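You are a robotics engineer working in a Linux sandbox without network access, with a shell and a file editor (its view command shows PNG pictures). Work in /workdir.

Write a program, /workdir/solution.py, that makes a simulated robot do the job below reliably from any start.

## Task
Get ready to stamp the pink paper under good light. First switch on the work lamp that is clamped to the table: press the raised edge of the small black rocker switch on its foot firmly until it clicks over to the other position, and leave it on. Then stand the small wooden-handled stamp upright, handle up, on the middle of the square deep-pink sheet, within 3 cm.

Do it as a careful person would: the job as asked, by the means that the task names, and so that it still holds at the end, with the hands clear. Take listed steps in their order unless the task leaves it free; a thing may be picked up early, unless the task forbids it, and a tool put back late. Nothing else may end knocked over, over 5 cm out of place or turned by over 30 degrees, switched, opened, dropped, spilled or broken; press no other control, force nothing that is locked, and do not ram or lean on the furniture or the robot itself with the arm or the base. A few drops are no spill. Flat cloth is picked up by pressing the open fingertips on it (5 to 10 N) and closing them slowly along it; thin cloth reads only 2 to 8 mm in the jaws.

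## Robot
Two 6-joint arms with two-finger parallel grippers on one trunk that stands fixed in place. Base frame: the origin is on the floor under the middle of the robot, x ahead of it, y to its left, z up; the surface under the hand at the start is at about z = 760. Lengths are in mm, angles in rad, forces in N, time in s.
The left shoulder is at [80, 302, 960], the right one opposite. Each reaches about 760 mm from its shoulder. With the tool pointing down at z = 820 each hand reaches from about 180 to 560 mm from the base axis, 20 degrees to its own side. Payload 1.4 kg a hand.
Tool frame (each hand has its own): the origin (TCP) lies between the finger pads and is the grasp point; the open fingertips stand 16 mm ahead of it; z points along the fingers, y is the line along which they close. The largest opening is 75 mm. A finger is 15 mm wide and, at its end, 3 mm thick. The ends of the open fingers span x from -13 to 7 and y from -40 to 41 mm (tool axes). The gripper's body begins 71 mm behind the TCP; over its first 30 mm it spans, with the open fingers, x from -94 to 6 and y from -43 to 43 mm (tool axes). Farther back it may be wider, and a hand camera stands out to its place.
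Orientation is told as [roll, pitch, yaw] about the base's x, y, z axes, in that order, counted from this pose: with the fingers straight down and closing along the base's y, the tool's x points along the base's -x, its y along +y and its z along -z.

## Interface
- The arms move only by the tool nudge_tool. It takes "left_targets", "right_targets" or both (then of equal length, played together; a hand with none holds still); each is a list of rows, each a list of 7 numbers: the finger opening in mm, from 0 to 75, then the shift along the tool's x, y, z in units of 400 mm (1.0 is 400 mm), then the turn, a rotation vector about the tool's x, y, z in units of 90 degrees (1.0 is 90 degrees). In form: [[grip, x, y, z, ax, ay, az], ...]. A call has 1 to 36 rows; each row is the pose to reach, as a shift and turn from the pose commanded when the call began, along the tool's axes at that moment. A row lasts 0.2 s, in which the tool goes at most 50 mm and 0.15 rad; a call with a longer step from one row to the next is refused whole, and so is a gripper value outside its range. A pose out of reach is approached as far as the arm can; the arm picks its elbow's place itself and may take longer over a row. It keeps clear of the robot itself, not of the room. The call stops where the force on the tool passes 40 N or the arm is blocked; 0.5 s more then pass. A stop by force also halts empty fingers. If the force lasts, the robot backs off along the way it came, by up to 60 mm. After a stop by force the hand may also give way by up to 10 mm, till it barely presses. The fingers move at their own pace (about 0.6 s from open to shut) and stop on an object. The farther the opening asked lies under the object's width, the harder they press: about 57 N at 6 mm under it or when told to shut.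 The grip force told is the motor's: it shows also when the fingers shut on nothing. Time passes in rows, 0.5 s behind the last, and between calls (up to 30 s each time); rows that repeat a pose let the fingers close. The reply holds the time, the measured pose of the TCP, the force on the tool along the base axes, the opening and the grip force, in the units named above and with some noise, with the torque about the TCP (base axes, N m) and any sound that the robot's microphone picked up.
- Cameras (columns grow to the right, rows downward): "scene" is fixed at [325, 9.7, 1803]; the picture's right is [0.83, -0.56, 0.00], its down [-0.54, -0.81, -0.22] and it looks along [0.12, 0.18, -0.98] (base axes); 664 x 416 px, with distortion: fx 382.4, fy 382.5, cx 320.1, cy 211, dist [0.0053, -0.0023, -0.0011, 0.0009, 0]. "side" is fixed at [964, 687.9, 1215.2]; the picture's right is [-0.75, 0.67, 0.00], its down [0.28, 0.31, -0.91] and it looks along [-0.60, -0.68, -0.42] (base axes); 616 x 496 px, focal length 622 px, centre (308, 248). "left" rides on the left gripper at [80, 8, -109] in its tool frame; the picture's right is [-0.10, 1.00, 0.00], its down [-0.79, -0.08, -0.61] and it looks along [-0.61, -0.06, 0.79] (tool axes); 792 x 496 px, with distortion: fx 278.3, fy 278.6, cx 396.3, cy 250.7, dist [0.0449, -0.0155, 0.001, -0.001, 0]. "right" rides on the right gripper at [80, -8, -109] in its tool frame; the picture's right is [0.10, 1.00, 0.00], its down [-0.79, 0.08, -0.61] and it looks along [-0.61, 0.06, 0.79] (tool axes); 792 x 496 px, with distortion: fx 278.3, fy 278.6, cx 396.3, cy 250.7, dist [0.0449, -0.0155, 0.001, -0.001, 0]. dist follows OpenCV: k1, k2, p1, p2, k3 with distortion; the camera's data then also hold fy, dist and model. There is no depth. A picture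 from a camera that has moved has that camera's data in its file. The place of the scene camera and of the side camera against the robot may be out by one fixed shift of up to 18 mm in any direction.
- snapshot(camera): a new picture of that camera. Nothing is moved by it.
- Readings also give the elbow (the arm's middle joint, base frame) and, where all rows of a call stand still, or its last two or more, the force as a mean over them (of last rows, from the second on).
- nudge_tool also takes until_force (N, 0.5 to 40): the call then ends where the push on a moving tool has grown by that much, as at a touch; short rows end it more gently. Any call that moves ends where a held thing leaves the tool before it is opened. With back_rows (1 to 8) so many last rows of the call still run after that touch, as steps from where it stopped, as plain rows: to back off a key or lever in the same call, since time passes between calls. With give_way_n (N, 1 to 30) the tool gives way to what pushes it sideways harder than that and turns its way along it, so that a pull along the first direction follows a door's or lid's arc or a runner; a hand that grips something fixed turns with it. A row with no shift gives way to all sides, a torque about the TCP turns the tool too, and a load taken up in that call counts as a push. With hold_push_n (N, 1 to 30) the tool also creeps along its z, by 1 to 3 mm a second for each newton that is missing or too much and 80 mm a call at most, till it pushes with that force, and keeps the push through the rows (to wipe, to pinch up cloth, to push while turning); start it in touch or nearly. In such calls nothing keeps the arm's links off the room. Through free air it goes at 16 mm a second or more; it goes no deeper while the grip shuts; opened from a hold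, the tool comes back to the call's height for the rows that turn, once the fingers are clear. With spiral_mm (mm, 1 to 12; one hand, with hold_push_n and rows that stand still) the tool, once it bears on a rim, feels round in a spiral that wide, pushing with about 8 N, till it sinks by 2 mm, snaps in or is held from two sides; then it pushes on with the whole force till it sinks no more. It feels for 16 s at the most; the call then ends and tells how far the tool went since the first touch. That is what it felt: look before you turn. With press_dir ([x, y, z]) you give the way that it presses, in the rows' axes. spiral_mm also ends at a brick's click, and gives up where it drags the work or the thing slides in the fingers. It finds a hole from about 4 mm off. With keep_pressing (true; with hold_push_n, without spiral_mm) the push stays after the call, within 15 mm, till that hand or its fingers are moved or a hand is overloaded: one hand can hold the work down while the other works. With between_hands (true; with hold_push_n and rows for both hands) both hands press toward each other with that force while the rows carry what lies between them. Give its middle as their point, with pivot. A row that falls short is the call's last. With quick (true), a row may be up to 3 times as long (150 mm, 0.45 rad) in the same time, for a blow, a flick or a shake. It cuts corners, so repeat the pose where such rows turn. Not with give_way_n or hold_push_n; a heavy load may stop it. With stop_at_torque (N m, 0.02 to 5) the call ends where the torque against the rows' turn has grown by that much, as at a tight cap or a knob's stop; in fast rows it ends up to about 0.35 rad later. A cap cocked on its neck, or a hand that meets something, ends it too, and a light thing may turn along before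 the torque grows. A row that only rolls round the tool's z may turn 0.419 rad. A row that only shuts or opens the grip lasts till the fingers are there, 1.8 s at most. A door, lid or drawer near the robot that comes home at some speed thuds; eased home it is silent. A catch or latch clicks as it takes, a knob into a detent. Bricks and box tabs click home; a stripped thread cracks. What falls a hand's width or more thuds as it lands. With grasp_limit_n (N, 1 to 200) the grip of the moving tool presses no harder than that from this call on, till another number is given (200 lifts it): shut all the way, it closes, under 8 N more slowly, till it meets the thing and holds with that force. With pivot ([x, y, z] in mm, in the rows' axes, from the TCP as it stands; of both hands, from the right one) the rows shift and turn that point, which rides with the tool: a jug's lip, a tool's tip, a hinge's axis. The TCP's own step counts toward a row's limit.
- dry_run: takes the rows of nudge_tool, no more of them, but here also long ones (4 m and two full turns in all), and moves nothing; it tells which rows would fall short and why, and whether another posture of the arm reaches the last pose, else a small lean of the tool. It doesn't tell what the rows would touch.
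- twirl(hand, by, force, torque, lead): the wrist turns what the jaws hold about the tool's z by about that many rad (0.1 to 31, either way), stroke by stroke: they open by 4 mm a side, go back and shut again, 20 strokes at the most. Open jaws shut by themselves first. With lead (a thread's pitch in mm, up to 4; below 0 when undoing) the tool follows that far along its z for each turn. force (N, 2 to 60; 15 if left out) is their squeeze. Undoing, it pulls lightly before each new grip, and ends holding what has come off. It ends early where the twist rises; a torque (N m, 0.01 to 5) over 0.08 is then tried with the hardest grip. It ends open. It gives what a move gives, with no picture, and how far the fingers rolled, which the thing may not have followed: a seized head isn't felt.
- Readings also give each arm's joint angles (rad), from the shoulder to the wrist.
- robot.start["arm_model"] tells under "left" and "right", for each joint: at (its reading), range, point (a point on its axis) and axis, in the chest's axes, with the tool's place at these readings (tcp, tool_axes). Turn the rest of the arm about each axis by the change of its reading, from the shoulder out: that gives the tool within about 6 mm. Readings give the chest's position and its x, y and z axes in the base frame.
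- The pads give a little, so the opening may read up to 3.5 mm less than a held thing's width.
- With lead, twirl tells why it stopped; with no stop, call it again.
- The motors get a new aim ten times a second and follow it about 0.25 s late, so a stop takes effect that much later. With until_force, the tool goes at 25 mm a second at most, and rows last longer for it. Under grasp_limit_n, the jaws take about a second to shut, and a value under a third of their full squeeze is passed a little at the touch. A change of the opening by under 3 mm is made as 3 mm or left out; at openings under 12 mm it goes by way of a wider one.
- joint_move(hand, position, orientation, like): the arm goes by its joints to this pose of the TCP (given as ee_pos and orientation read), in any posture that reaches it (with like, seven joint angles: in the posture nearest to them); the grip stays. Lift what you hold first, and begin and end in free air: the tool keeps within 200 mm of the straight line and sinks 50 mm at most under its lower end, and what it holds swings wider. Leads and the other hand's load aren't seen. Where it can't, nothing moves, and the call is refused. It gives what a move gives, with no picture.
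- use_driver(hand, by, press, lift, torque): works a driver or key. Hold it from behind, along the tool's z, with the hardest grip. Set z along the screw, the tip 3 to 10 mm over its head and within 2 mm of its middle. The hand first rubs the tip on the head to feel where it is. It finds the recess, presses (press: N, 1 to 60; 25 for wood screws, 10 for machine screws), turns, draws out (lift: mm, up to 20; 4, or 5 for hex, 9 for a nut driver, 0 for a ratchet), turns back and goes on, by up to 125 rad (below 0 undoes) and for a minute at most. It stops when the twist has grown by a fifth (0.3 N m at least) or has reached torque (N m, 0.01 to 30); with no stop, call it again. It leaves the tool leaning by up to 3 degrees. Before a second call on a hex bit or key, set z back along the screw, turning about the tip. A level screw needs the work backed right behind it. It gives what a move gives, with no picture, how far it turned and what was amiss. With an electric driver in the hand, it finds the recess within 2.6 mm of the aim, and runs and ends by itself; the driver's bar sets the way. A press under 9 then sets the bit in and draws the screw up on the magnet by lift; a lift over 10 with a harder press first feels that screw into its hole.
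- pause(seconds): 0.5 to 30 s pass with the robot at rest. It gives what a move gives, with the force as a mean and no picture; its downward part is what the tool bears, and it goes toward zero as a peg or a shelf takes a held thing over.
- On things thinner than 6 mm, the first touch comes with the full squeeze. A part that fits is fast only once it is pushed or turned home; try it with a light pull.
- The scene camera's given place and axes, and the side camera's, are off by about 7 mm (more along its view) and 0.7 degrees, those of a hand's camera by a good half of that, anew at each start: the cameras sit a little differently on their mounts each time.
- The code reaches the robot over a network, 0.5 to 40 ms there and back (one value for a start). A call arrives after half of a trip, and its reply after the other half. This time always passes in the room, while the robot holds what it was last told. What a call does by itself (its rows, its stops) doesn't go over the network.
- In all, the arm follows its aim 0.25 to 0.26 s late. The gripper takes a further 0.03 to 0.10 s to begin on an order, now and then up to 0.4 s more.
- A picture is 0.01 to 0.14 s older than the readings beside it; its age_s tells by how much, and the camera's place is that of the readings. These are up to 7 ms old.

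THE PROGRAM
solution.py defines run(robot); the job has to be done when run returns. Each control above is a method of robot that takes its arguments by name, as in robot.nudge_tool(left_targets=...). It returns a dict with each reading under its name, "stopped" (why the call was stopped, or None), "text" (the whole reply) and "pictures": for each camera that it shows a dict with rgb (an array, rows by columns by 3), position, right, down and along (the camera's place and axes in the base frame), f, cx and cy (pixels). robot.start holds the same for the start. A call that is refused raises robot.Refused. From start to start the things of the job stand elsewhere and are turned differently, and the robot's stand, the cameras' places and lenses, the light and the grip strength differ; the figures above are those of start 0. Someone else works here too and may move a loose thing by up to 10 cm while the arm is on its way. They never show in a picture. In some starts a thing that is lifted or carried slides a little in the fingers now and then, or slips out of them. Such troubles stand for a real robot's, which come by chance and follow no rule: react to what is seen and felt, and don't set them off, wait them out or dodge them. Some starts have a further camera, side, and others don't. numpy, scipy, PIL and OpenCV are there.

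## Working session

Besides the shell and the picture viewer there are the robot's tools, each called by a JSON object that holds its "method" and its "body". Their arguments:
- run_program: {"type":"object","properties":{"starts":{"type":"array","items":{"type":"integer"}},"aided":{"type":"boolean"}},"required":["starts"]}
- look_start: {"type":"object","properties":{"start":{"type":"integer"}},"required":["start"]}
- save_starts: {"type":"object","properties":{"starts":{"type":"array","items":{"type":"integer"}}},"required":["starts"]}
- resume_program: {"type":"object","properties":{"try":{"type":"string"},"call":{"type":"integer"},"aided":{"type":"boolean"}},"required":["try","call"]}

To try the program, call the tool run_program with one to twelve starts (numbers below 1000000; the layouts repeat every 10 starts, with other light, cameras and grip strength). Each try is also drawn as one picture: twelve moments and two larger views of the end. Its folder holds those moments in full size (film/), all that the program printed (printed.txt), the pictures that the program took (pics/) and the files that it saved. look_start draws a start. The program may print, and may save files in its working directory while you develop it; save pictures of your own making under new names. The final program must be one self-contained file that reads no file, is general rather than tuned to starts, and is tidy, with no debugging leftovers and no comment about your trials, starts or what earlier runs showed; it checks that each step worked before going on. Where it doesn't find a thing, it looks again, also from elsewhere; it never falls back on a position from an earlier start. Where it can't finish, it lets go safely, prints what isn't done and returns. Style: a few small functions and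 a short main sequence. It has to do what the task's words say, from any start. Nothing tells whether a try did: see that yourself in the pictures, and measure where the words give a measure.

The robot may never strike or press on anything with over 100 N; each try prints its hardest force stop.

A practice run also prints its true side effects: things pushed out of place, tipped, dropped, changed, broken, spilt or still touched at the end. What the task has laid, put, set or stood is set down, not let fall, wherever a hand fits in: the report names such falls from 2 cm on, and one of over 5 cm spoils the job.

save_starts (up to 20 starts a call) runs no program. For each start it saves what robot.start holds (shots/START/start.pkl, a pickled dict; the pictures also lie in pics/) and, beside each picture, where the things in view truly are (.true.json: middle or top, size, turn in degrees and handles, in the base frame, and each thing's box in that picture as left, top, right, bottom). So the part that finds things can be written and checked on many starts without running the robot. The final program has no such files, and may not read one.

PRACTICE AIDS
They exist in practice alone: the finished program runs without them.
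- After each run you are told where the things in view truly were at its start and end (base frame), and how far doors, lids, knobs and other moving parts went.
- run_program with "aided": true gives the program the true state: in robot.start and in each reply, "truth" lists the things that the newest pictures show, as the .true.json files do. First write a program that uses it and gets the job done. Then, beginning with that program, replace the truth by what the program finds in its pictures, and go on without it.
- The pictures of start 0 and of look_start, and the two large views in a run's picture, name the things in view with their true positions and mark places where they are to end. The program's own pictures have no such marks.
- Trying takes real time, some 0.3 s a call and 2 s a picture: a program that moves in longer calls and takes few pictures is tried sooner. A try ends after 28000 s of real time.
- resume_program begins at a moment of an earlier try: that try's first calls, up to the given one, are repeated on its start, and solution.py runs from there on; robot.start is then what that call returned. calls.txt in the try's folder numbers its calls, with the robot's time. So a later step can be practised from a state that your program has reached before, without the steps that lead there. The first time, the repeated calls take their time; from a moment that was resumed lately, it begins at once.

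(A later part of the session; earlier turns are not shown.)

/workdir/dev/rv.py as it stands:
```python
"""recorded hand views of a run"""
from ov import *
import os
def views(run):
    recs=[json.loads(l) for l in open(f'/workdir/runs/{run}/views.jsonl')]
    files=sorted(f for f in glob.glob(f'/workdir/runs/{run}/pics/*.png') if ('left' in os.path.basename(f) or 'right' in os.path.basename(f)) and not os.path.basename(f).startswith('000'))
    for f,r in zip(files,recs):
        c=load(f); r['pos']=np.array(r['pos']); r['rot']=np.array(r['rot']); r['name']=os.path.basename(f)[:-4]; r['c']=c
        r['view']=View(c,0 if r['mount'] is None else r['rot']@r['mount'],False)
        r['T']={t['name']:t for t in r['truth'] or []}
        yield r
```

View /tmp/a.png

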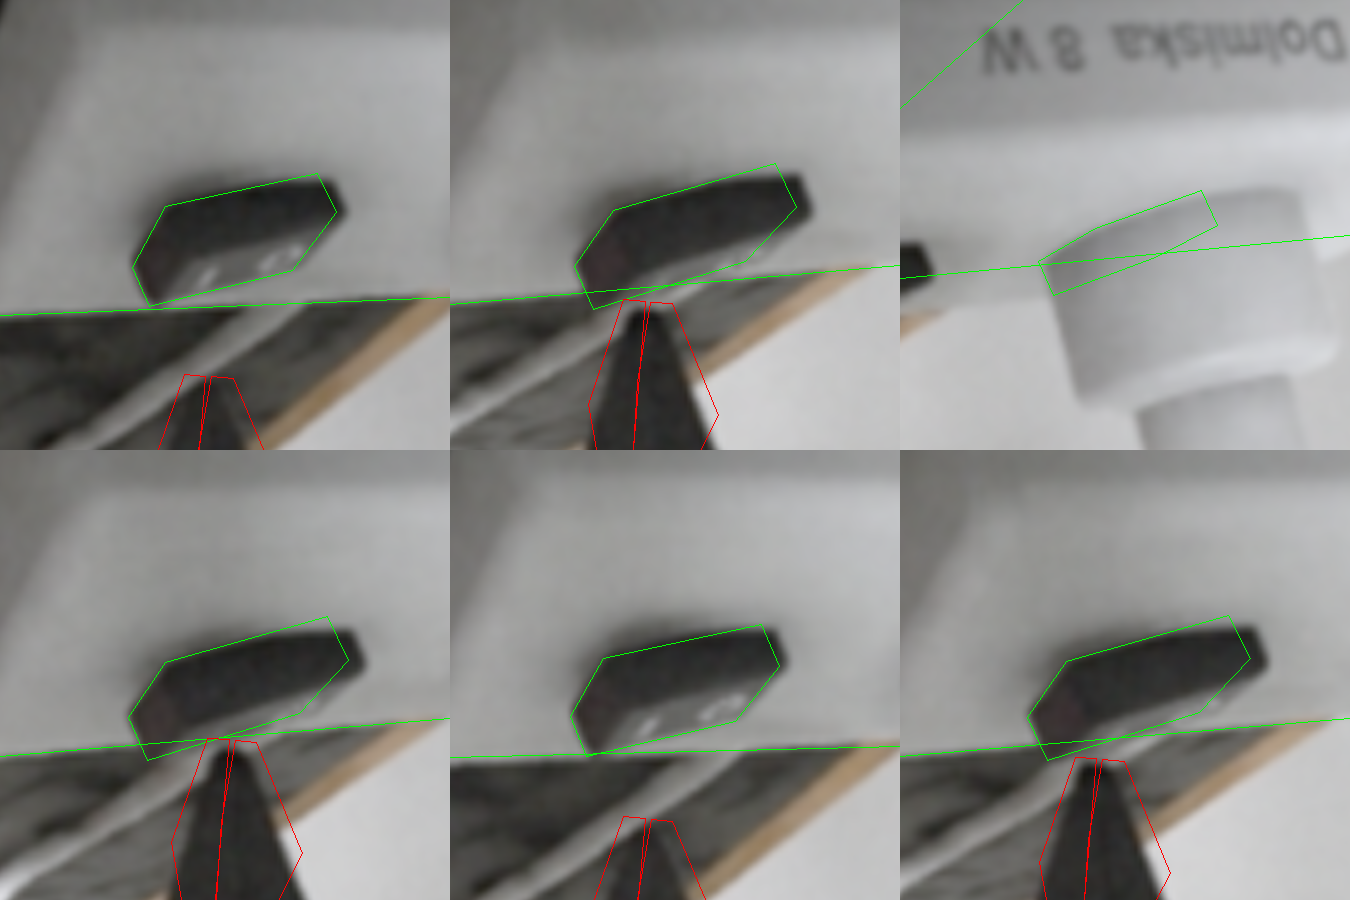

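```bash
cd /workdir; cat dev/see.py
```

```text
import itertools
from collections import namedtuple
from contextlib import suppress

import cv2
import numpy as np
from scipy.ndimage import map_coordinates
from scipy.optimize import least_squares
from scipy.spatial.transform import Rotation

TABLE = 760.0
UP = np.array([0.0, 0.0, 1.0])
FLAT = 1 - UP
norm = np.linalg.norm


def unit(v):
    return v / norm(v, axis=-1, keepdims=True)


def dot(a, b):
    return (a * b).sum(-1, keepdims=True)


def turn(axes, degrees):
    return Rotation.from_euler(axes, degrees, degrees=True).as_matrix()


def bearing(v):
    return np.degrees(np.arctan2(v[1], v[0]))


def upright(rot):
    return turn("z", bearing(rot[:, 0]))


def box(*sides):
    return np.array(list(itertools.product(*sides)), float)


def lathe(*profile):
    a = np.linspace(0, 2 * np.pi, 24, endpoint=False)
    return np.vstack([np.c_[r * np.cos(a), r * np.sin(a), np.full(24, z)] for r, z in profile])


Shape = namedtuple("Shape", "name parts yaws enough rods", defaults=((), 0, ()))
Seen = namedtuple("Seen", "pos rot score")

ROCKER = Shape("switch", [(box((-6.8, 6.8), (-10.2, 10.2), (-2.7, 2.7)), "black")])
ROCKER_MIDDLE = 26.2 * UP
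LAMP = Shape("lamp", [(box((-29, 29), (-25, 98), (0, 20)), "white"),
                      (ROCKER.parts[0][0] @ turn("x", -12).T + ROCKER_MIDDLE + [0, 0.7, 0], "black")], range(0, 360, 15), 0.6,
             [((0, 50, 0), (0, 50, 495), 26), ((0, 50, 495), (0, -380, 495), 32), ((-60, -403, 455), (60, -403, 455), 70)])
RAISED_EDGE = np.array([-4.5, -8.5, 32])
STAMP = Shape("stamp", [(box((-17, 17), (-17, 17), (1, 16)), "wood"), (lathe((6, 16), (5.5, 28)), "brown"),
                        (lathe((5.5, 28), (12.5, 51), (11, 57), (6, 62)), "brown")], range(0, 90, 15), 0.5,
              [((0, 0, 10), (0, 0, 35), 30)])
KNOB = 52 * UP
SHEET = Shape("pink sheet", [(box((-74, 74), (-74, 74), (0,)), "pink")], range(0, 90, 15), 0.6)
FINGER = np.array([(6, 37.8, 15), (6, 40, 15), (-4, 37.5, 15), (6, 43.5, -4), (-20, 37.7, -2)])
FINGERTIP = np.array([6, 0, 15])
PADS = np.array([-3, 0, -1])
FINGERS = Shape("fingers", [(FINGER, "black"), (FINGER * [1, -1, 1], "black")], enough=0.4)


class View:
    """A picture freed of distortion and colour cast, with a map for each colour that is looked for."""

    def __init__(self, picture, shift=0, fixed=True):
        self.fixed = fixed
        self.place = np.array(picture["position"]) + shift
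        self.axes = np.array([picture["right"], picture["down"], picture["along"]])
        self.focal = np.array([picture["f"], picture.get("fy", picture["f"])])
        self.centre = np.array([picture["cx"], picture["cy"]])
        lens = np.vstack([np.c_[np.diag(self.focal), self.centre], UP])
        rgb = cv2.undistort(picture["rgb"], lens, np.array(picture.get("dist", [0.0] * 5), float))
        rgb = cv2.GaussianBlur(rgb.astype(np.float32), (0, 0), 0.7) + 2
        lit = rgb[rgb.mean(2) > 40][::7]
        self.rgb = rgb = rgb / np.median(lit / lit.mean(1, keepdims=True), 0)
        hue, sat, val = cv2.split(cv2.cvtColor(rgb, cv2.COLOR_RGB2HSV))
        coloured = sat * val > 14
        white = np.sqrt(rgb.min(2) / 150)
        maps = {"pink": coloured & (hue > 312) & (hue < 348) & (sat > 0.33),
                "brown": coloured & (hue > 5) & (hue < 24.5) & (sat > 0.33) & (sat < 1.22 - hue / 55),
                "wood": coloured & (hue > 24.5) & (hue < 47) & (sat > 0.2) & (sat < 0.75),
                "white": white, "black": -white}
        self.maps = {name: m.astype(np.float32) for name, m in maps.items()}

    def pixels(self, points):
        local = (points - self.place) @ self.axes.T
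        return self.centre + self.focal * local[..., :2] / np.maximum(local[..., 2:], 5)

    def ray(self, pixel):
        return unit(np.append((pixel - self.centre) / self.focal, 1) @ self.axes)

    def scale(self, point):
        return self.focal[0] / max((point - self.place) @ self.axes[2], 50)


def likeness(view, shape, pos, rot):
    """How well the picture matches the shape drawn at this pose, from 0 to 1."""
    outlines = [view.pixels(pos + corners @ rot.T) for corners, _ in shape.parts]
    rim = int(np.clip(0.1 * np.ptp(shape.parts[0][0][:, 0]) * view.scale(pos) + 2, 3, 20))
    low = np.maximum(np.vstack(outlines).min(0) - rim, 0).astype(int)
    high = np.minimum(np.vstack(outlines).max(0) + rim + 2, view.rgb.shape[1::-1]).astype(int)
    if (high - low).min() < 8:
        return 0
    colours = list(dict.fromkeys(colour for _, colour in shape.parts))
    label = np.zeros((high - low)[::-1], np.uint8)
    for outline, (_, colour) in zip(outlines, shape.parts):
        hull = cv2.convexHull(np.round(8 * (outline - low)).astype(np.int32))
        cv2.fillConvexPoly(label, hull, 1 + colours.index(colour), shift=3)
    scores = []
    for k, colour in enumerate(colours):
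        inside = (label == k + 1).astype(np.uint8)
        near = cv2.dilate(inside, np.ones((2 * rim + 1,) * 2, np.uint8)) > 0
        seen = view.maps[colour][low[1]:high[1], low[0]:high[0]][near]
        if inside.sum() < 8 or inside[near].all() or seen.std() < 0.03:
            return 0
        scores.append(max(np.corrcoef(inside[near], seen)[0, 1], 0))
    return np.prod(scores) ** (1 / len(scores))


def edges(view, corners, image, reach):
    """Points on a convex part's outline, their normals in the picture and the edge pixels found nearby."""
    ring = corners[cv2.convexHull(view.pixels(corners).astype(np.float32), returnPoints=False).ravel()]
    ring = np.vstack([ring, ring[:1]])
    length = np.append(0, np.cumsum(norm(np.diff(ring, axis=0), axis=1)))
    at = np.linspace(0, length[-1], 70, endpoint=False)
    points, ahead = (np.stack([np.interp(s, length, c) for c in ring.T], 1) for s in (at, at + 0.05))
    pixels = view.pixels(points)
    normals = unit((view.pixels(ahead) - pixels) @ [[0, -1], [1, 0]] + 1e-9)
    steps = np.arange(-reach - 1, reach + 1.01, 0.25)
    across = pixels[:, None] + steps[:, None] * normals[:, None]
    values = np.stack([map_coordinates(c, across.T[::-1], order=1, cval=np.nan).T for c in cv2.split(image)])
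    drop = np.nan_to_num(values[..., :-8] - values[..., 8:])
    drop = drop[0] if image.ndim == 2 else norm(drop, axis=0) / 100
    best = (drop * (1 - 0.3 * abs(steps[4:-4]) / reach)).argmax(1)
    top = drop[np.arange(len(best)), best]
    weight = np.maximum(drop - 0.6 * top[:, None], 0) * (abs(np.arange(drop.shape[1]) - best[:, None]) < 7) + 1e-9
    found = pixels + normals * (weight @ steps[4:-4] / weight.sum(1))[:, None]
    good = (top > 0.12) & (best > 0) & (best < drop.shape[1] - 1)
    return points[good], normals[good], found[good]


def fit(view, shape, guess, doubt, slack):
    """Slide and turn the shape from a guess, known within doubt (mm, rad), till its outline lies on the edges."""
    def posed(x):
        return guess.pos + x[:3], Rotation.from_rotvec(x[3:]).as_matrix() @ guess.rot

    def misfit(x):
        pos, rot = posed(x)
        off = ((view.pixels(pos + points @ rot.T) - pixels) * normals).sum(1) / (reach / 4)
        return np.append(np.arcsinh(off) * np.sqrt(30 / len(off)), x / doubt)

    x = np.zeros(6)
    for reach in [*np.geomspace(max(slack * view.scale(guess.pos), 3), 2.5, 4), 2]:
        pos, rot = posed(x)
        found = [edges(view, pos + corners @ rot.T, view.maps[colour] if reach > 2 else view.rgb, reach)
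                 for corners, colour in shape.parts]
        points, normals, pixels = (np.vstack(f) for f in zip(*found))
        if len(points) < 15:
            return guess._replace(score=0)
        points = (points - pos) @ rot
        x = least_squares(misfit, x, x_scale=[1, 1, 1, 0.01, 0.01, 0.01], max_nfev=12).x
    return Seen(*posed(x), likeness(view, shape, *posed(x)))


def blobs(view, colour):
    """Middles and areas of the patches of a colour; black ones count only on white and off the gripper's body."""
    mask = view.maps[colour] > 0.5
    if colour == "black":
        white = view.maps["white"]
        size = int(22 * view.focal[0] / max(view.place[2] - TABLE, 120)) | 1
        around = cv2.morphologyEx(white, cv2.MORPH_CLOSE, np.ones((size + 4, size + 4), np.uint8))
        mask = (white < 0.83 * around) & (around > 0.5)
        if not view.fixed:
            mask[int(view.centre[1] + 0.3 * view.focal[1]):] = False
    _, _, stats, centres = cv2.connectedComponentsWithStats(mask.astype(np.uint8))
    return [(c, area) for c, area in zip(centres[1:], stats[1:, 4]) if area > 8]


def rated(view, shape, pos, rot):
    """A pose with its likeness, which is 0 where the thing would not be on the table."""
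    on_table = abs(pos[2] - TABLE) < (30 if view.fixed else 15 + 0.13 * norm(pos - view.place))
    return Seen(pos, rot, likeness(view, shape, pos, rot) if on_table and 150 < pos[0] < 950 and abs(pos[1]) < 700 else 0)


def best(seen):
    return max(seen, key=lambda s: s.score, default=Seen(np.zeros(3), np.eye(3), 0))


def refine(view, shape, guess):
    """Improve a guess by ever smaller shifts and turns, then fit it to the edges."""
    ways = np.eye(3)[:2] if view.fixed else np.vstack([view.axes[:2], 2 * unit(guess.pos - view.place)])
    size = np.ptp(shape.parts[0][0][:, 0])
    for share in (0.2, 0.2, 0.2, 0.1, 0.1, 0.1, 0.05, 0.05):
        poses = [(guess.pos + share * size * way, guess.rot) for way in [*ways, *-ways]]
        poses += [(guess.pos, turn("z", share * way) @ guess.rot) for way in (-60, 0, 60)]
        guess = best(rated(view, shape, *pose) for pose in poses)
    doubt = [100, 100, 6, 0.01, 0.01, 1] if view.fixed else [100, 100, 20, 0.05, 0.05, 1]
    return rated(view, shape, *fit(view, shape, guess, doubt, 0.15 * size)[:2])


def search(view, shape, near=None):
    """The best match of a shape in a picture; near is where it is expected."""
    corners, colour = shape.parts[-1]
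    middle = corners[:, 2].mean() * UP
    guesses = []
    for pixel, area in blobs(view, colour):
        ray = view.ray(pixel)
        to_table = (TABLE + middle[2] - view.place[2]) / min(ray[2], -0.01)
        for distance in [to_table, norm(near.pos + middle - view.place)] if near else [to_table]:
            pos = view.place + distance * ray - middle
            expected = cv2.contourArea(cv2.convexHull(view.pixels(pos + corners).astype(np.float32)))
            if 0.15 < area / (expected + 1) < 2.5:
                guesses.append(best(rated(view, shape, pos, rot) for rot in turn("z", np.c_[shape.yaws])))
    guesses = sorted((g for g in guesses if g.score), key=lambda g: -g.score)[:4]
    if near:
        guesses.append(Seen(near.pos, upright(near.rot), 0))
    return best(refine(view, shape, guess) for guess in guesses)
```

```bash
cd /workdir; cat dev/move.py; cat dev/dbg.py
```

```text
DOWN = np.diag([-1.0, 1.0, -1.0])
SIDES = {"left": 1, "right": -1}
OPEN = 75
LIFT = 26


class Failed(Exception):
    pass


def aim(yaw, tilt, roll=0):
    """Tool axes: fingers down, leant forward by tilt and to the left by roll, turned by yaw (degrees)."""
    return turn("xyz", np.stack(np.broadcast_arrays(roll, np.negative(tilt), yaw), -1)) @ DOWN


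def body(base, pos, rot, grip):
    """Balls that cover an arm at these tool poses, their radii, and how far its joints are from their limits."""
    x, z = rot[..., 0], rot[..., 2]
    wrist = pos - 44 * x - 166 * z
    out = unit((wrist - base) * FLAT)
    across = np.cross(UP, out)
    link = unit(z - dot(z, across) * across)
    ahead = np.cross(link, across)
    shoulder, knuckle = base + 20 * out, wrist - 74 * link
    span = norm(knuckle - shoulder, axis=1, keepdims=True)
    way = (knuckle - shoulder) / span
    along = np.minimum((span ** 2 + 264 ** 2 - 252 ** 2) / (2 * span), 264)
    elbow = shoulder + along * way + np.sqrt(264 ** 2 - along ** 2) * np.cross(way, across)
    bend = np.arctan2(dot(np.cross(knuckle - elbow, link), across), dot(knuckle - elbow, link))
    roll = np.arccos(np.clip(dot(-x, ahead), -1, 1))
    angles = np.hstack([1.54 - abs(bend - 0.24), 2 - roll, 0.9 - abs(dot(z, across))])
    spare = np.hstack([516 - span, span - 95, 200 * angles]).min(1)
    w, sign = grip / 2, np.sign(base[1])
    half = np.array([(0, w + 2, 10, 7), (-10, w + 2, -15, 14), (-8, w + 10, -50, 16), (-90, w + 2, -58, 10),
                     (-8, 33, -80, 14), (-80, 33, -80, 14)])
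    hand = np.vstack([half, half * [1, -1, 1, 1], [(-44, 0, -depth, 31) for depth in (110, 140, 170, 200)],
                      [(40, 4 * sign, -118, 8), (87, 8 * sign, -118, 15)]])
    links = [wrist + 45 * ahead, wrist + 65 * ahead, *np.linspace(knuckle, elbow, 7), *np.linspace(elbow, shoulder, 7)[1:4]]
    balls = np.hstack([pos[..., None, :] + hand[:, :3] @ rot.transpose(0, 2, 1), np.stack(links, 1)])
    return balls, np.append(hand[:, 3], [40] * len(links)), spare


def line(start, end, count):
    """Evenly spaced tool poses after start, up to end."""
    share = np.arange(1, count + 1)[:, None] / count
    spin = Rotation.from_matrix(end[1] @ start[1].T).as_rotvec()
    return start[0] + share * (end[0] - start[0]), Rotation.from_rotvec(share * spin).as_matrix() @ start[1]


class Arm:
    """One arm with its camera. The room, which both share, holds what stands in their way as rods."""

    def __init__(self, robot, side, room):
        self.robot, self.side, self.room = robot, side, room
        self.base = np.array([60, 300 * SIDES[side], 960])
        self.reply, self.heard = robot.start, ""
        self.grip, self.mount, self.taken_at = OPEN, None, None

    def read(self, name):
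        return np.array(self.reply[f"{self.side}_{name}"], float)

    @property
    def pos(self):
        return self.read("ee_pos")

    @property
    def rot(self):
        return Rotation.from_euler("xyz", self.read("orientation")).as_matrix() @ DOWN

    def view(self):
        reply = self.robot.snapshot(camera=self.side)
        TRUTH[:] = reply.get('truth', [])  #DBG
        keep(reply, self)  #DBG
        return View(reply["pictures"][self.side], 0 if self.mount is None else self.rot @ self.mount, fixed=False)

    def nudge(self, rows, **options):
        self.reply = self.robot.nudge_tool(**{f"{self.side}_targets": [[self.grip, *row] for row in rows]}, **options)
        self.heard += self.reply.get("heard") or ""
        log('  ', self.side[0], options.get('hold_push_n', ''), self.pos, ang(self.rot @ DOWN).round(), 'F', self.read('wrist_force'), 'w', self.read('width'), self.reply['stopped'] or '', extra(self.reply))  #DBG
        balls, radii, _ = body(self.base, self.pos, self.rot[None], self.grip)
        self.room[self.side] = [(b, b, r + 25) for b, r in zip(balls[0], radii)]
        if self.reply["stopped"]:
            raise Failed(f"the {self.side} arm was {self.reply['stopped']}")

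    def move(self, pos, rot):
        """One straight move, slow with a load."""
        shift = self.rot.T @ (pos - self.pos)
        spin = Rotation.from_matrix(self.rot.T @ rot).as_rotvec()
        count = max(norm(shift) / 30, norm(spin) / 0.1) * (2 if self.taken_at else 1)
        shares = [*np.linspace(0, 1, int(min(count, 33)) + 2)[1:], 1, 1]
        log('  to', pos)  #DBG
        self.nudge(np.outer(shares, np.append(shift / 400, spin / (np.pi / 2))).tolist())

    def push(self, force, seconds, slant):
        """Creep down till the tool pushes with this force, slanting inward as a leaning hand would skid outward."""
        out = unit((self.pos - self.base) * FLAT)
        way = self.rot.T @ unit(-UP - slant * dot(self.rot[:, 2], out) * out)
        self.nudge([[0] * 6] * (5 * seconds), hold_push_n=force, press_dir=way.tolist())

    def margins(self, pos, rot, grip):
        """For each pose, the distances to spare from the room and from the joint limits."""
        balls, radii, spare = body(self.base, pos, rot, grip)
        trunk = norm(np.maximum(abs(balls - [55, 0, 845]) - [120, 420, 32], 0), axis=-1)
        gaps = [balls[..., 2] - TABLE - 8, trunk - 8]
        for owner, rods in self.room.items():
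            for a, b, radius in rods if owner != self.side else []:
                share = np.clip(dot(balls - a, b - a) / (dot(b - a, b - a) + 1e-6), 0, 1)
                gaps.append(norm(balls - a - share * (b - a), axis=-1) - radius)
        return (np.min(gaps, 0) - radii).min(1), spare

    def ease(self, pos, rot, grip, *offsets):
        """How well each pose suits the arm, there and at some offsets; below 0 it is blocked or out of reach."""
        clear, spare = np.min([self.margins(pos + offset, rot, grip) for offset in (0, *offsets)], 0)
        return np.where(np.minimum(clear, spare) < 0, np.minimum(clear, spare), 2 * np.minimum(clear, 15) + np.minimum(spare, 35))

    def travel(self, pos, rot):
        """Go to a pose, by way of another one if the straight line is not clear."""
        start, end = (self.pos, self.rot), (pos, rot)
        here, there = np.min(self.margins(*map(np.array, zip(start, end)), self.grip), 0)
        (middle, _), (halfway, _) = line(start, end, 2)
        offsets = sorted(box((0, -100, 100, -200), (0, -120, 120), (0,) if self.taken_at else (0, 60)), key=norm)
        routes = [[end]] + [[(middle + offset, axes), end] for offset in offsets for axes in (halfway, self.rot, rot)]
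        for route in routes if there > -10 else []:
            legs = [line(a, b, 20) for a, b in zip([start, *route], route)]
            if np.min([self.margins(*leg, self.grip) for leg in legs]) >= min(10, here, there) - 3:
                log(' travel', self.side, 'legs', len(route), 'here/there', here, there) if len(route) > 1 or min(here, there) < 5 else 0  #DBG
                for leg in route:
                    self.move(*leg)
                return
        log(' no way', self.side, pos, here, there)  #DBG
        raise Failed(f"the {self.side} arm has no clear way")

    def swing(self, heading, radius, height, tilt):
        """Go to the clearest of a few poses about the shoulder; heading is in degrees outward."""
        yaws = SIDES[self.side] * (heading + np.array([0, 15, -15, 30, -30]))
        pos = self.base * FLAT + height * UP + radius * turn("z", yaws[:, None])[..., 0]
        best = self.ease(pos, aim(yaws, tilt), self.grip).argmax()
        if norm(pos[best] - self.pos) > 15:
            self.travel(pos[best], aim(yaws[best], tilt))

    def park(self):
        self.swing(25, 250, 910, 0)

    def calibrate(self):
        """Find how the camera sits on the hand from the open fingers, held up against the wall."""
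        for heading in (-25, 0, -50):
            if self.mount is None:
                self.grip = OPEN
                self.swing(heading, 330, 950, 62)
                fingers = fit(self.view(), FINGERS, Seen(self.pos, self.rot, 0), [6, 6, 6, 0.005, 0.005, 0.005], 8)
                log('fingers', self.side, self.rot.T @ (self.pos - fingers.pos), fingers.score)  #DBG
                if fingers.score > FINGERS.enough:
                    self.mount = self.rot.T @ (self.pos - fingers.pos)

    def press(self):
        """Press down ever harder till a click is heard, then ease off."""
        with suppress(Failed):
            for force in (4, 6, 8, 11, 14, 18, 24):
                if "click" not in self.heard:
                    self.push(force, 2, 1)
            self.push(1, 5, 1)

    def touch_down(self):
        """Lower the load till the table bears it, and take the push off again."""
        self.move(self.pos * FLAT + (self.taken_at + 15) * UP, self.rot)
        for _ in range(3):
            self.push(2, 2, 0.4)
            if self.pos[2] < self.taken_at + 6:
                break
        log('touched', self.pos[2] - self.taken_at)  #DBG
        self.move(self.pos + 6 * UP, self.rot)

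    def rise(self, height):
        """Go straight up to a height; the soft joints give up a push only move by move."""
        for _ in range(6):
            if self.pos[2] < height - 8:
                self.move(self.pos * FLAT + height * UP, self.rot)

    def set_grip(self, grip):
        self.grip = grip
        self.nudge([[0] * 6] * 3)
TRUTH = []  #DBG
def log(*a):  #DBG
    with np.printoptions(precision=1, suppress=True, linewidth=200), open('log.txt', 'a') as f:  #DBG
        print(*[round(float(x), 2) if isinstance(x, (float, np.floating)) or getattr(x, 'ndim', 1) == 0 else x for x in a], file=f)  #DBG
def extra(r):  #DBG
    return ' '.join(f'{k}={v}' for k, v in r.items() if not k.startswith(('left', 'right', 'chest', 'stopped')) and k not in ('text', 'truth', 'pictures', 'stopped', 'arm_model'))  #DBG
def ang(rot):  #DBG
    return Rotation.from_matrix(rot).as_euler('xyz', degrees=True)  #DBG
def keep(reply, arm):  #DBG
    import json  #DBG
    with open('views.jsonl', 'a') as f:  #DBG
        print(json.dumps(dict(side=arm.side, place=list(map(float, reply['pictures'][arm.side]['position'])), pos=arm.pos.tolist(), rot=arm.rot.tolist(), mount=None if arm.mount is None else arm.mount.tolist(), loaded=bool(arm.taken_at), truth=reply.get('truth'))), file=f)  #DBG
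```

```bash
cd /workdir; cat dev/job.py; cat dev/mk.sh dev/sm.sh dev/t9.py; ls runs dev
```

```text
def note(room, shape, thing):
    room[shape.name] = [(thing.pos + upright(thing.rot) @ a, thing.pos + upright(thing.rot) @ b, radius)
                        for a, b, radius in shape.rods]


def survey(robot, arms):
    """Pictures from above with the arms drawn back, then from each hand at a few places."""
    for arm in arms:
        arm.park()
    yield View(robot.snapshot(camera="scene")["pictures"]["scene"])
    for heading, arm in itertools.product((-40, -5, -70), arms):
        arm.swing(heading, 260, 980, 0)
        view = arm.view()
        arm.park()
        yield view


def find(views, room, *shapes):
    """Each of the things, from the first picture that shows it well."""
    found = {}
    for view in views:
        for shape in shapes:
            if shape.name not in found and (thing := search(view, shape)).score > shape.enough:
                found[shape.name] = thing
                note(room, shape, thing)
                log('found', shape.name, view.fixed, thing.pos, thing.score)  #DBG
        if len(found) == len(shapes):
            return [found[shape.name] for shape in shapes]
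    raise Failed("not in sight: " + ", ".join(shape.name for shape in shapes if shape.name not in found))


def close_in(arm, shape, thing, point, rot, offsets):
    """Bring the hand by stages to offsets from a point of a thing, steering by its camera; returns the point."""
    for offset in offsets:
        arm.travel(thing.pos + thing.rot @ point + offset, rot)
        seen = search(arm.view(), shape, thing)
        log('see', shape.name, seen.pos, None if seen.pos is None else ang(seen.rot), seen.score)  #DBG
        if seen.score < 0.8 * shape.enough or norm(seen.pos - thing.pos) > 10 + 0.6 * norm(offset):
            raise Failed(f"the {shape.name} is not where it was seen")
        thing = seen
        if shape is LAMP:
            note(arm.room, shape, thing)
        log('   miss', thing.pos + thing.rot @ point + offset - arm.pos)  #DBG
    return thing


def plan_press(arms, lamp):
    """The arm and the tool axes that reach the switch best, leaning as little as they may."""
    yaw, tilt, roll = box(range(-30, 31, 5), range(0, 56, 5), range(0, 36, 5)).T
    rot = upright(lamp.rot) @ aim(yaw, tilt, roll)
    pos = lamp.pos + upright(lamp.rot) @ RAISED_EDGE - rot @ FINGERTIP
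    ease = np.array([arm.ease(pos, rot, 0, 30 * UP) for arm in arms])
    merit = np.where(ease > 0, ease + 100 - 0.5 * np.hypot(tilt, roll) - 0.2 * abs(yaw), ease)
    which, k = np.unravel_index(merit.argmax(), merit.shape)
    log('plan press', arms[which].side, yaw[k], tilt[k], roll[k], ease[which, k], arms[which].margins(pos[k], rot[[k]], 0))  #DBG
    return arms[which], rot[k]


def touch_rocker(arm, lamp, spot, rot):
    """Rest the fingertip lightly on the raised edge, and again if the camera shows that it has landed elsewhere."""
    for tries_left in (2, 1, 0):
        for height in (15, 12, 9):
            arm.move(spot + height * UP, rot)
        arm.push(1, 2, 0.6)
        view = arm.view()
        lamp = fit(view, LAMP, lamp, [10, 10, 10, 0.03, 0.03, 0.03], 6)
        tip, eye = (np.array([arm.pos + arm.rot @ FINGERTIP, view.place]) - lamp.pos) @ lamp.rot
        level = RAISED_EDGE[2] - (10 if tip[2] < RAISED_EDGE[2] - 7 else 0)
        miss = (tip + (tip - eye) * (level - tip[2]) / (tip - eye)[2] - RAISED_EDGE) * FLAT
        log('TOUCH', arm.pos - spot, 'tip', tip, 'miss', miss, lamp.score, [t['now'] for t in TRUTH if t['name'] == 'lamp switch'])  #DBG
        if (abs(miss) < [6, 3, 1]).all() or "click" in arm.heard or not tries_left:
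            return
        spot = spot - lamp.rot @ np.clip(miss, -8, 8)
        arm.rise(spot[2] + 25)


def switch_on(robot, arms):
    lamp, = find(survey(robot, arms), arms[0].room, LAMP)
    arm, rot = plan_press(arms, lamp)
    arm.calibrate()
    arm.grip = 0
    point = RAISED_EDGE - upright(lamp.rot).T @ rot @ FINGERTIP
    stages = np.array([(0, -50, 65), (0, -18, 42), (0, 0, 24)]) @ upright(lamp.rot).T
    lamp = close_in(arm, LAMP, lamp, point, rot, stages)
    spot = lamp.pos + lamp.rot @ point
    touch_rocker(arm, lamp, spot, rot)
    arm.press()
    arm.rise(spot[2] + 30)
    arm.move(spot + stages[1], rot)
    view = arm.view()
    lamp = fit(view, LAMP, lamp, [10, 10, 10, 0.02, 0.02, 0.02], 6)
    rocker = fit(view, ROCKER, Seen(lamp.pos + lamp.rot @ ROCKER_MIDDLE, lamp.rot, 0), [3, 3, 3, 0.5, 0.02, 0.02], 3)
    over = rocker.score > 0.6 and rocker.rot[:, 1] @ lamp.rot[:, 2] > -0.02
    log('SWITCH', arm.heard, 'angle', np.degrees(rocker.rot[:, 1] @ lamp.rot[:, 2]), rocker.score, [t['now'] for t in TRUTH if t['name'] == 'lamp switch'])  #DBG
    if not (over or "click" in arm.heard):
        raise Failed("the switch has not gone over")


def plan_carry(arms, stamp, sheet):
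    """The arm, its axes at the stamp, its turn on the way, and a stop halfway if no one grip reaches the sheet."""
    tilt, twist = np.meshgrid(np.arange(0, 61, 3), np.arange(-60, 61, 10), indexing="ij")

    def by_tilt(arm, place, short):
        out = unit((place - arm.base) * FLAT)
        yaw = bearing(out) + twist
        rot = aim(yaw.ravel(), tilt.ravel())
        pos = place * FLAT + TABLE * UP + KNOB - rot @ PADS - short * out
        ease = arm.ease(pos, rot, OPEN, hover(rot)).reshape(tilt.shape)
        merit = np.where(ease > 0, ease - 0.2 * abs(twist) - 0.2 * tilt, -np.inf)
        return merit.max(1), yaw[0, merit.argmax(1)]

    for share, short in ((1, 0), (1, 25), (0.5, 0), (0.25, 0)):
        goal = stamp.pos + share * (sheet.pos - stamp.pos)
        options = []
        for arm in arms:
            (taking, take), (putting, put) = by_tilt(arm, stamp.pos, 0), by_tilt(arm, goal, short)
            options += zip(np.minimum(taking, putting), itertools.repeat(arm), tilt[:, 0], take, put)
        merit, arm, lean, take, put = max(options, key=lambda option: option[0])
        if merit > -np.inf:
            log('plan carry', arm.side, share, short, merit, lean, take, put)  #DBG
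            return arm, aim(take, lean), turn("z", put - take), None if share == 1 else goal
    raise Failed("the stamp is out of reach")


def hover(rot):
    """The offset, up and back, from which the hand comes to the stamp and to which it leaves it."""
    return 60 * UP - 60 * rot[..., 2] * FLAT


def check_hold(arm):
    if not 8 < arm.read("width") < 30:
        raise Failed("the stamp is not in the fingers")


def pick_up(arm, stamp, rot):
    """Take the stamp by its knob and lift it clear of the table."""
    arm.calibrate()
    arm.grip = OPEN
    stamp = close_in(arm, STAMP, stamp, KNOB, rot, [hover(rot) - rot @ PADS])
    rot = stamp.rot @ upright(stamp.rot).T @ rot
    stamp = close_in(arm, STAMP, stamp, KNOB, rot, np.outer((0.55, 0.3, 0.12), hover(rot)) - rot @ PADS)
    arm.move(stamp.pos + stamp.rot @ KNOB - rot @ PADS, rot)
    arm.set_grip(0)
    arm.taken_at = arm.pos[2]
    check_hold(arm)
    arm.view()  #DBG
    arm.rise(arm.taken_at + LIFT)
    check_hold(arm)


def carry(arm, place, rot, short=0):
    """Bring the stamp over a place or short of it, as far as the arm reaches."""
    pos = (place - rot @ PADS) * FLAT + (arm.taken_at + LIFT) * UP
    points = pos - np.arange(short, 300, 2)[:, None] * unit((pos - arm.base) * FLAT)
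    spare = body(arm.base, points, np.tile(rot, (len(points), 1, 1)), 0)[2]
    arm.travel(points[(spare > 2).argmax()], rot)
    check_hold(arm)


def carry_to_sheet(arm, sheet, rot):
    """Bring the stamp over the middle of the sheet, steering by the hand's camera."""
    for _ in range(4):
        carry(arm, sheet.pos, rot, 75)
        view = arm.view()
        expected, sheet = sheet, search(view, SHEET, sheet)
        log('see sheet', sheet.pos, ang(sheet.rot), sheet.score)  #DBG
        held = fit(view, STAMP, best(Seen(arm.pos + rot @ PADS - KNOB, r, likeness(view, STAMP, arm.pos + rot @ PADS - KNOB, r)) for r in turn('z', np.c_[STAMP.yaws])), [20, 20, 20, .3, .3, 1], 10)  #DBG
        log('   held', rot.T @ (held.pos + held.rot @ KNOB - arm.pos), ang(held.rot), held.score, [(t['centre'], t['tilt']) for t in TRUTH if t['name'] == 'star stamp'])  #DBG
        if sheet.score < 0.8 * SHEET.enough:
            raise Failed("the hand's camera does not show the pink sheet")
        if norm((sheet.pos - expected.pos) * FLAT) < 35:
            carry(arm, sheet.pos, rot, 20)
            closer = fit(arm.view(), SHEET, sheet, [10, 10, 4, 0.02, 0.02, 0.05], 12)
            log('closer', closer.pos - sheet.pos, closer.score)  #DBG
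            if closer.score > 0.8 * SHEET.enough:
                carry(arm, closer.pos, rot)
                return closer
    raise Failed("the pink sheet does not stay in one place")


def let_go(arm):
    """Set down what is held, open the fingers and draw them back."""
    if arm.taken_at:
        if arm.read("width") > 8:
            arm.touch_down()
            arm.view()  #DBG
            arm.set_grip(OPEN)
        arm.taken_at = None
    if arm.pos[2] < TABLE + 100:
        if arm.grip < OPEN:
            arm.rise(TABLE + 100)
        else:
            arm.move(arm.pos + hover(arm.rot), arm.rot)


def stand_stamp(robot, arms):
    room = arms[0].room
    stamp, sheet = find(survey(robot, arms), room, STAMP, SHEET)
    del room[STAMP.name]
    arm, rot, spin, stop = plan_carry(arms, stamp, sheet)
    pick_up(arm, stamp, rot)
    if stop is not None:
        carry(arm, stop, spin @ arm.rot)
        raise Failed("the stamp needs another grip")
    sheet = carry_to_sheet(arm, sheet, spin @ arm.rot)
    let_go(arm)
    arm.move(arm.pos + 0.7 * hover(arm.rot), arm.rot)
    view = arm.view()
    stamp, sheet = search(view, STAMP, sheet), search(view, SHEET, sheet)
    sight, normal = stamp.pos - view.place, sheet.rot[:, 2]
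    off = view.place + sight * ((sheet.pos - view.place) @ normal) / (sight @ normal) - sheet.pos
    log('RESULT', off, stamp.pos - sheet.pos, stamp.score, sheet.score, 'true', np.subtract(*[[t['centre'] for t in TRUTH if t['name'] == n][0] for n in ('star stamp', 'pink sheet')]) if len({t['name'] for t in TRUTH} & {'star stamp', 'pink sheet'}) == 2 else '')  #DBG
    if stamp.score < STAMP.enough or sheet.score < 0.8 * SHEET.enough or norm(off) > 22:
        raise Failed("the stamp is not seen standing on the middle of the sheet")
    note(room, STAMP, stamp)
    arm.park()


def persist(step, robot, arms, tries):
    """Try a step till it has worked, letting go after each failure; tells whether it has."""
    for _ in range(tries):
        try:
            step(robot, arms)
            return True
        except (Failed, robot.Refused) as trouble:
            print(f"{step.__name__}: {trouble}")
            log('TROUBLE', trouble)  #DBG
        for arm in arms:
            with suppress(Failed, robot.Refused):
                let_go(arm)
    return False


def run(robot):
    room = {}
    arms = [Arm(robot, side, room) for side in SIDES]
    with suppress(Failed):
        find((View(robot.start["pictures"][name], 0, name == "scene") for name in ("scene", *SIDES)), room, LAMP, STAMP)
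    if not persist(switch_on, robot, arms, 4):
        print("Not done: the lamp is not switched on, and the stamp is not moved.")
    elif not persist(stand_stamp, robot, arms, 8):
        print("Not done: the stamp does not stand on the middle of the pink sheet.")
    for arm in arms:
        with suppress(Failed, robot.Refused):
            arm.park()
#!/bin/bash
cd /workdir/dev; cat see.py dbg.py move.py job.py $1 > ../solution.py; python3 -m py_compile ../solution.py && wc -l ../solution.py
#!/bin/bash
# sm.sh runprefix -> summary
for d in /workdir/runs/$1_*; do echo "== $(basename $d)"; grep -E "^(TOUCH|SWITCH|plan|RESULT|TROUBLE|touched|closer|   held)" $d/log.txt | sed -E 's/\(array.*//; s/ +/ /g' | cut -c1-${2:-120}; done
from rv import *
import sys
CL=Shape('c',[(FINGER-[0,37.5,0],'black'),((FINGER-[0,37.5,0])*[1,-1,1],'black')])
ims=[]
run=sys.argv[1]; idx=list(map(int,sys.argv[2:]))
for i,r in enumerate(views(run)):
    if i not in idx: continue
    v=r['view']; sw=np.array(r['T']['lamp switch']['centre'],float)
    l=search(v,LAMP,Seen(sw-25*UP,np.eye(3),1)); pos,rot=r['pos'],r['rot']
    print(r['name'],pos,l.pos,Rotation.from_matrix(l.rot).as_euler('xyz',degrees=True),l.score, 'tip',l.rot.T@(pos+rot@FINGERTIP-l.pos), 'cam',l.rot.T@(v.place-l.pos))
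    ims.append(overlay(v,[(LAMP,l,(0,255,0)),(CL,Seen(pos,rot,0),(255,0,0))],l.pos+[0,0,25],half=45))
save('/tmp/a.png',sheet(ims,3))
dev:
crop.py
cube.py
dbg.py
dims.py
e2.py
errs.py
exp1.py
fing.py
fp.py
gal.py
hues.py
job.py
job_v2.py
kin.py
lg.sh
mk.sh
move.py
move_v1.py
move_v2.py
ov.py
rim.py
rv.py
see.py
see_v1.py
see_v2.py
sm.sh
t1.py
t2.py
t3.py
t4.py
t5.py
t6.py
t7.py
t8.py
t9.py
tplan.py
track.py
tsee.py
util.py

runs:
002_start1
003_start1
004_start0
004_start1
005_start0
005_start1
006_start3
006_start4
006_start9
007_start4
008_start4
009_start0
009_start4
010_start4
011_start2
011_start5
011_start6
011_start7
011_start8
012_start5
013_start5
014_start10
014_start11
014_start13
014_start14
014_start19
014_start22
```

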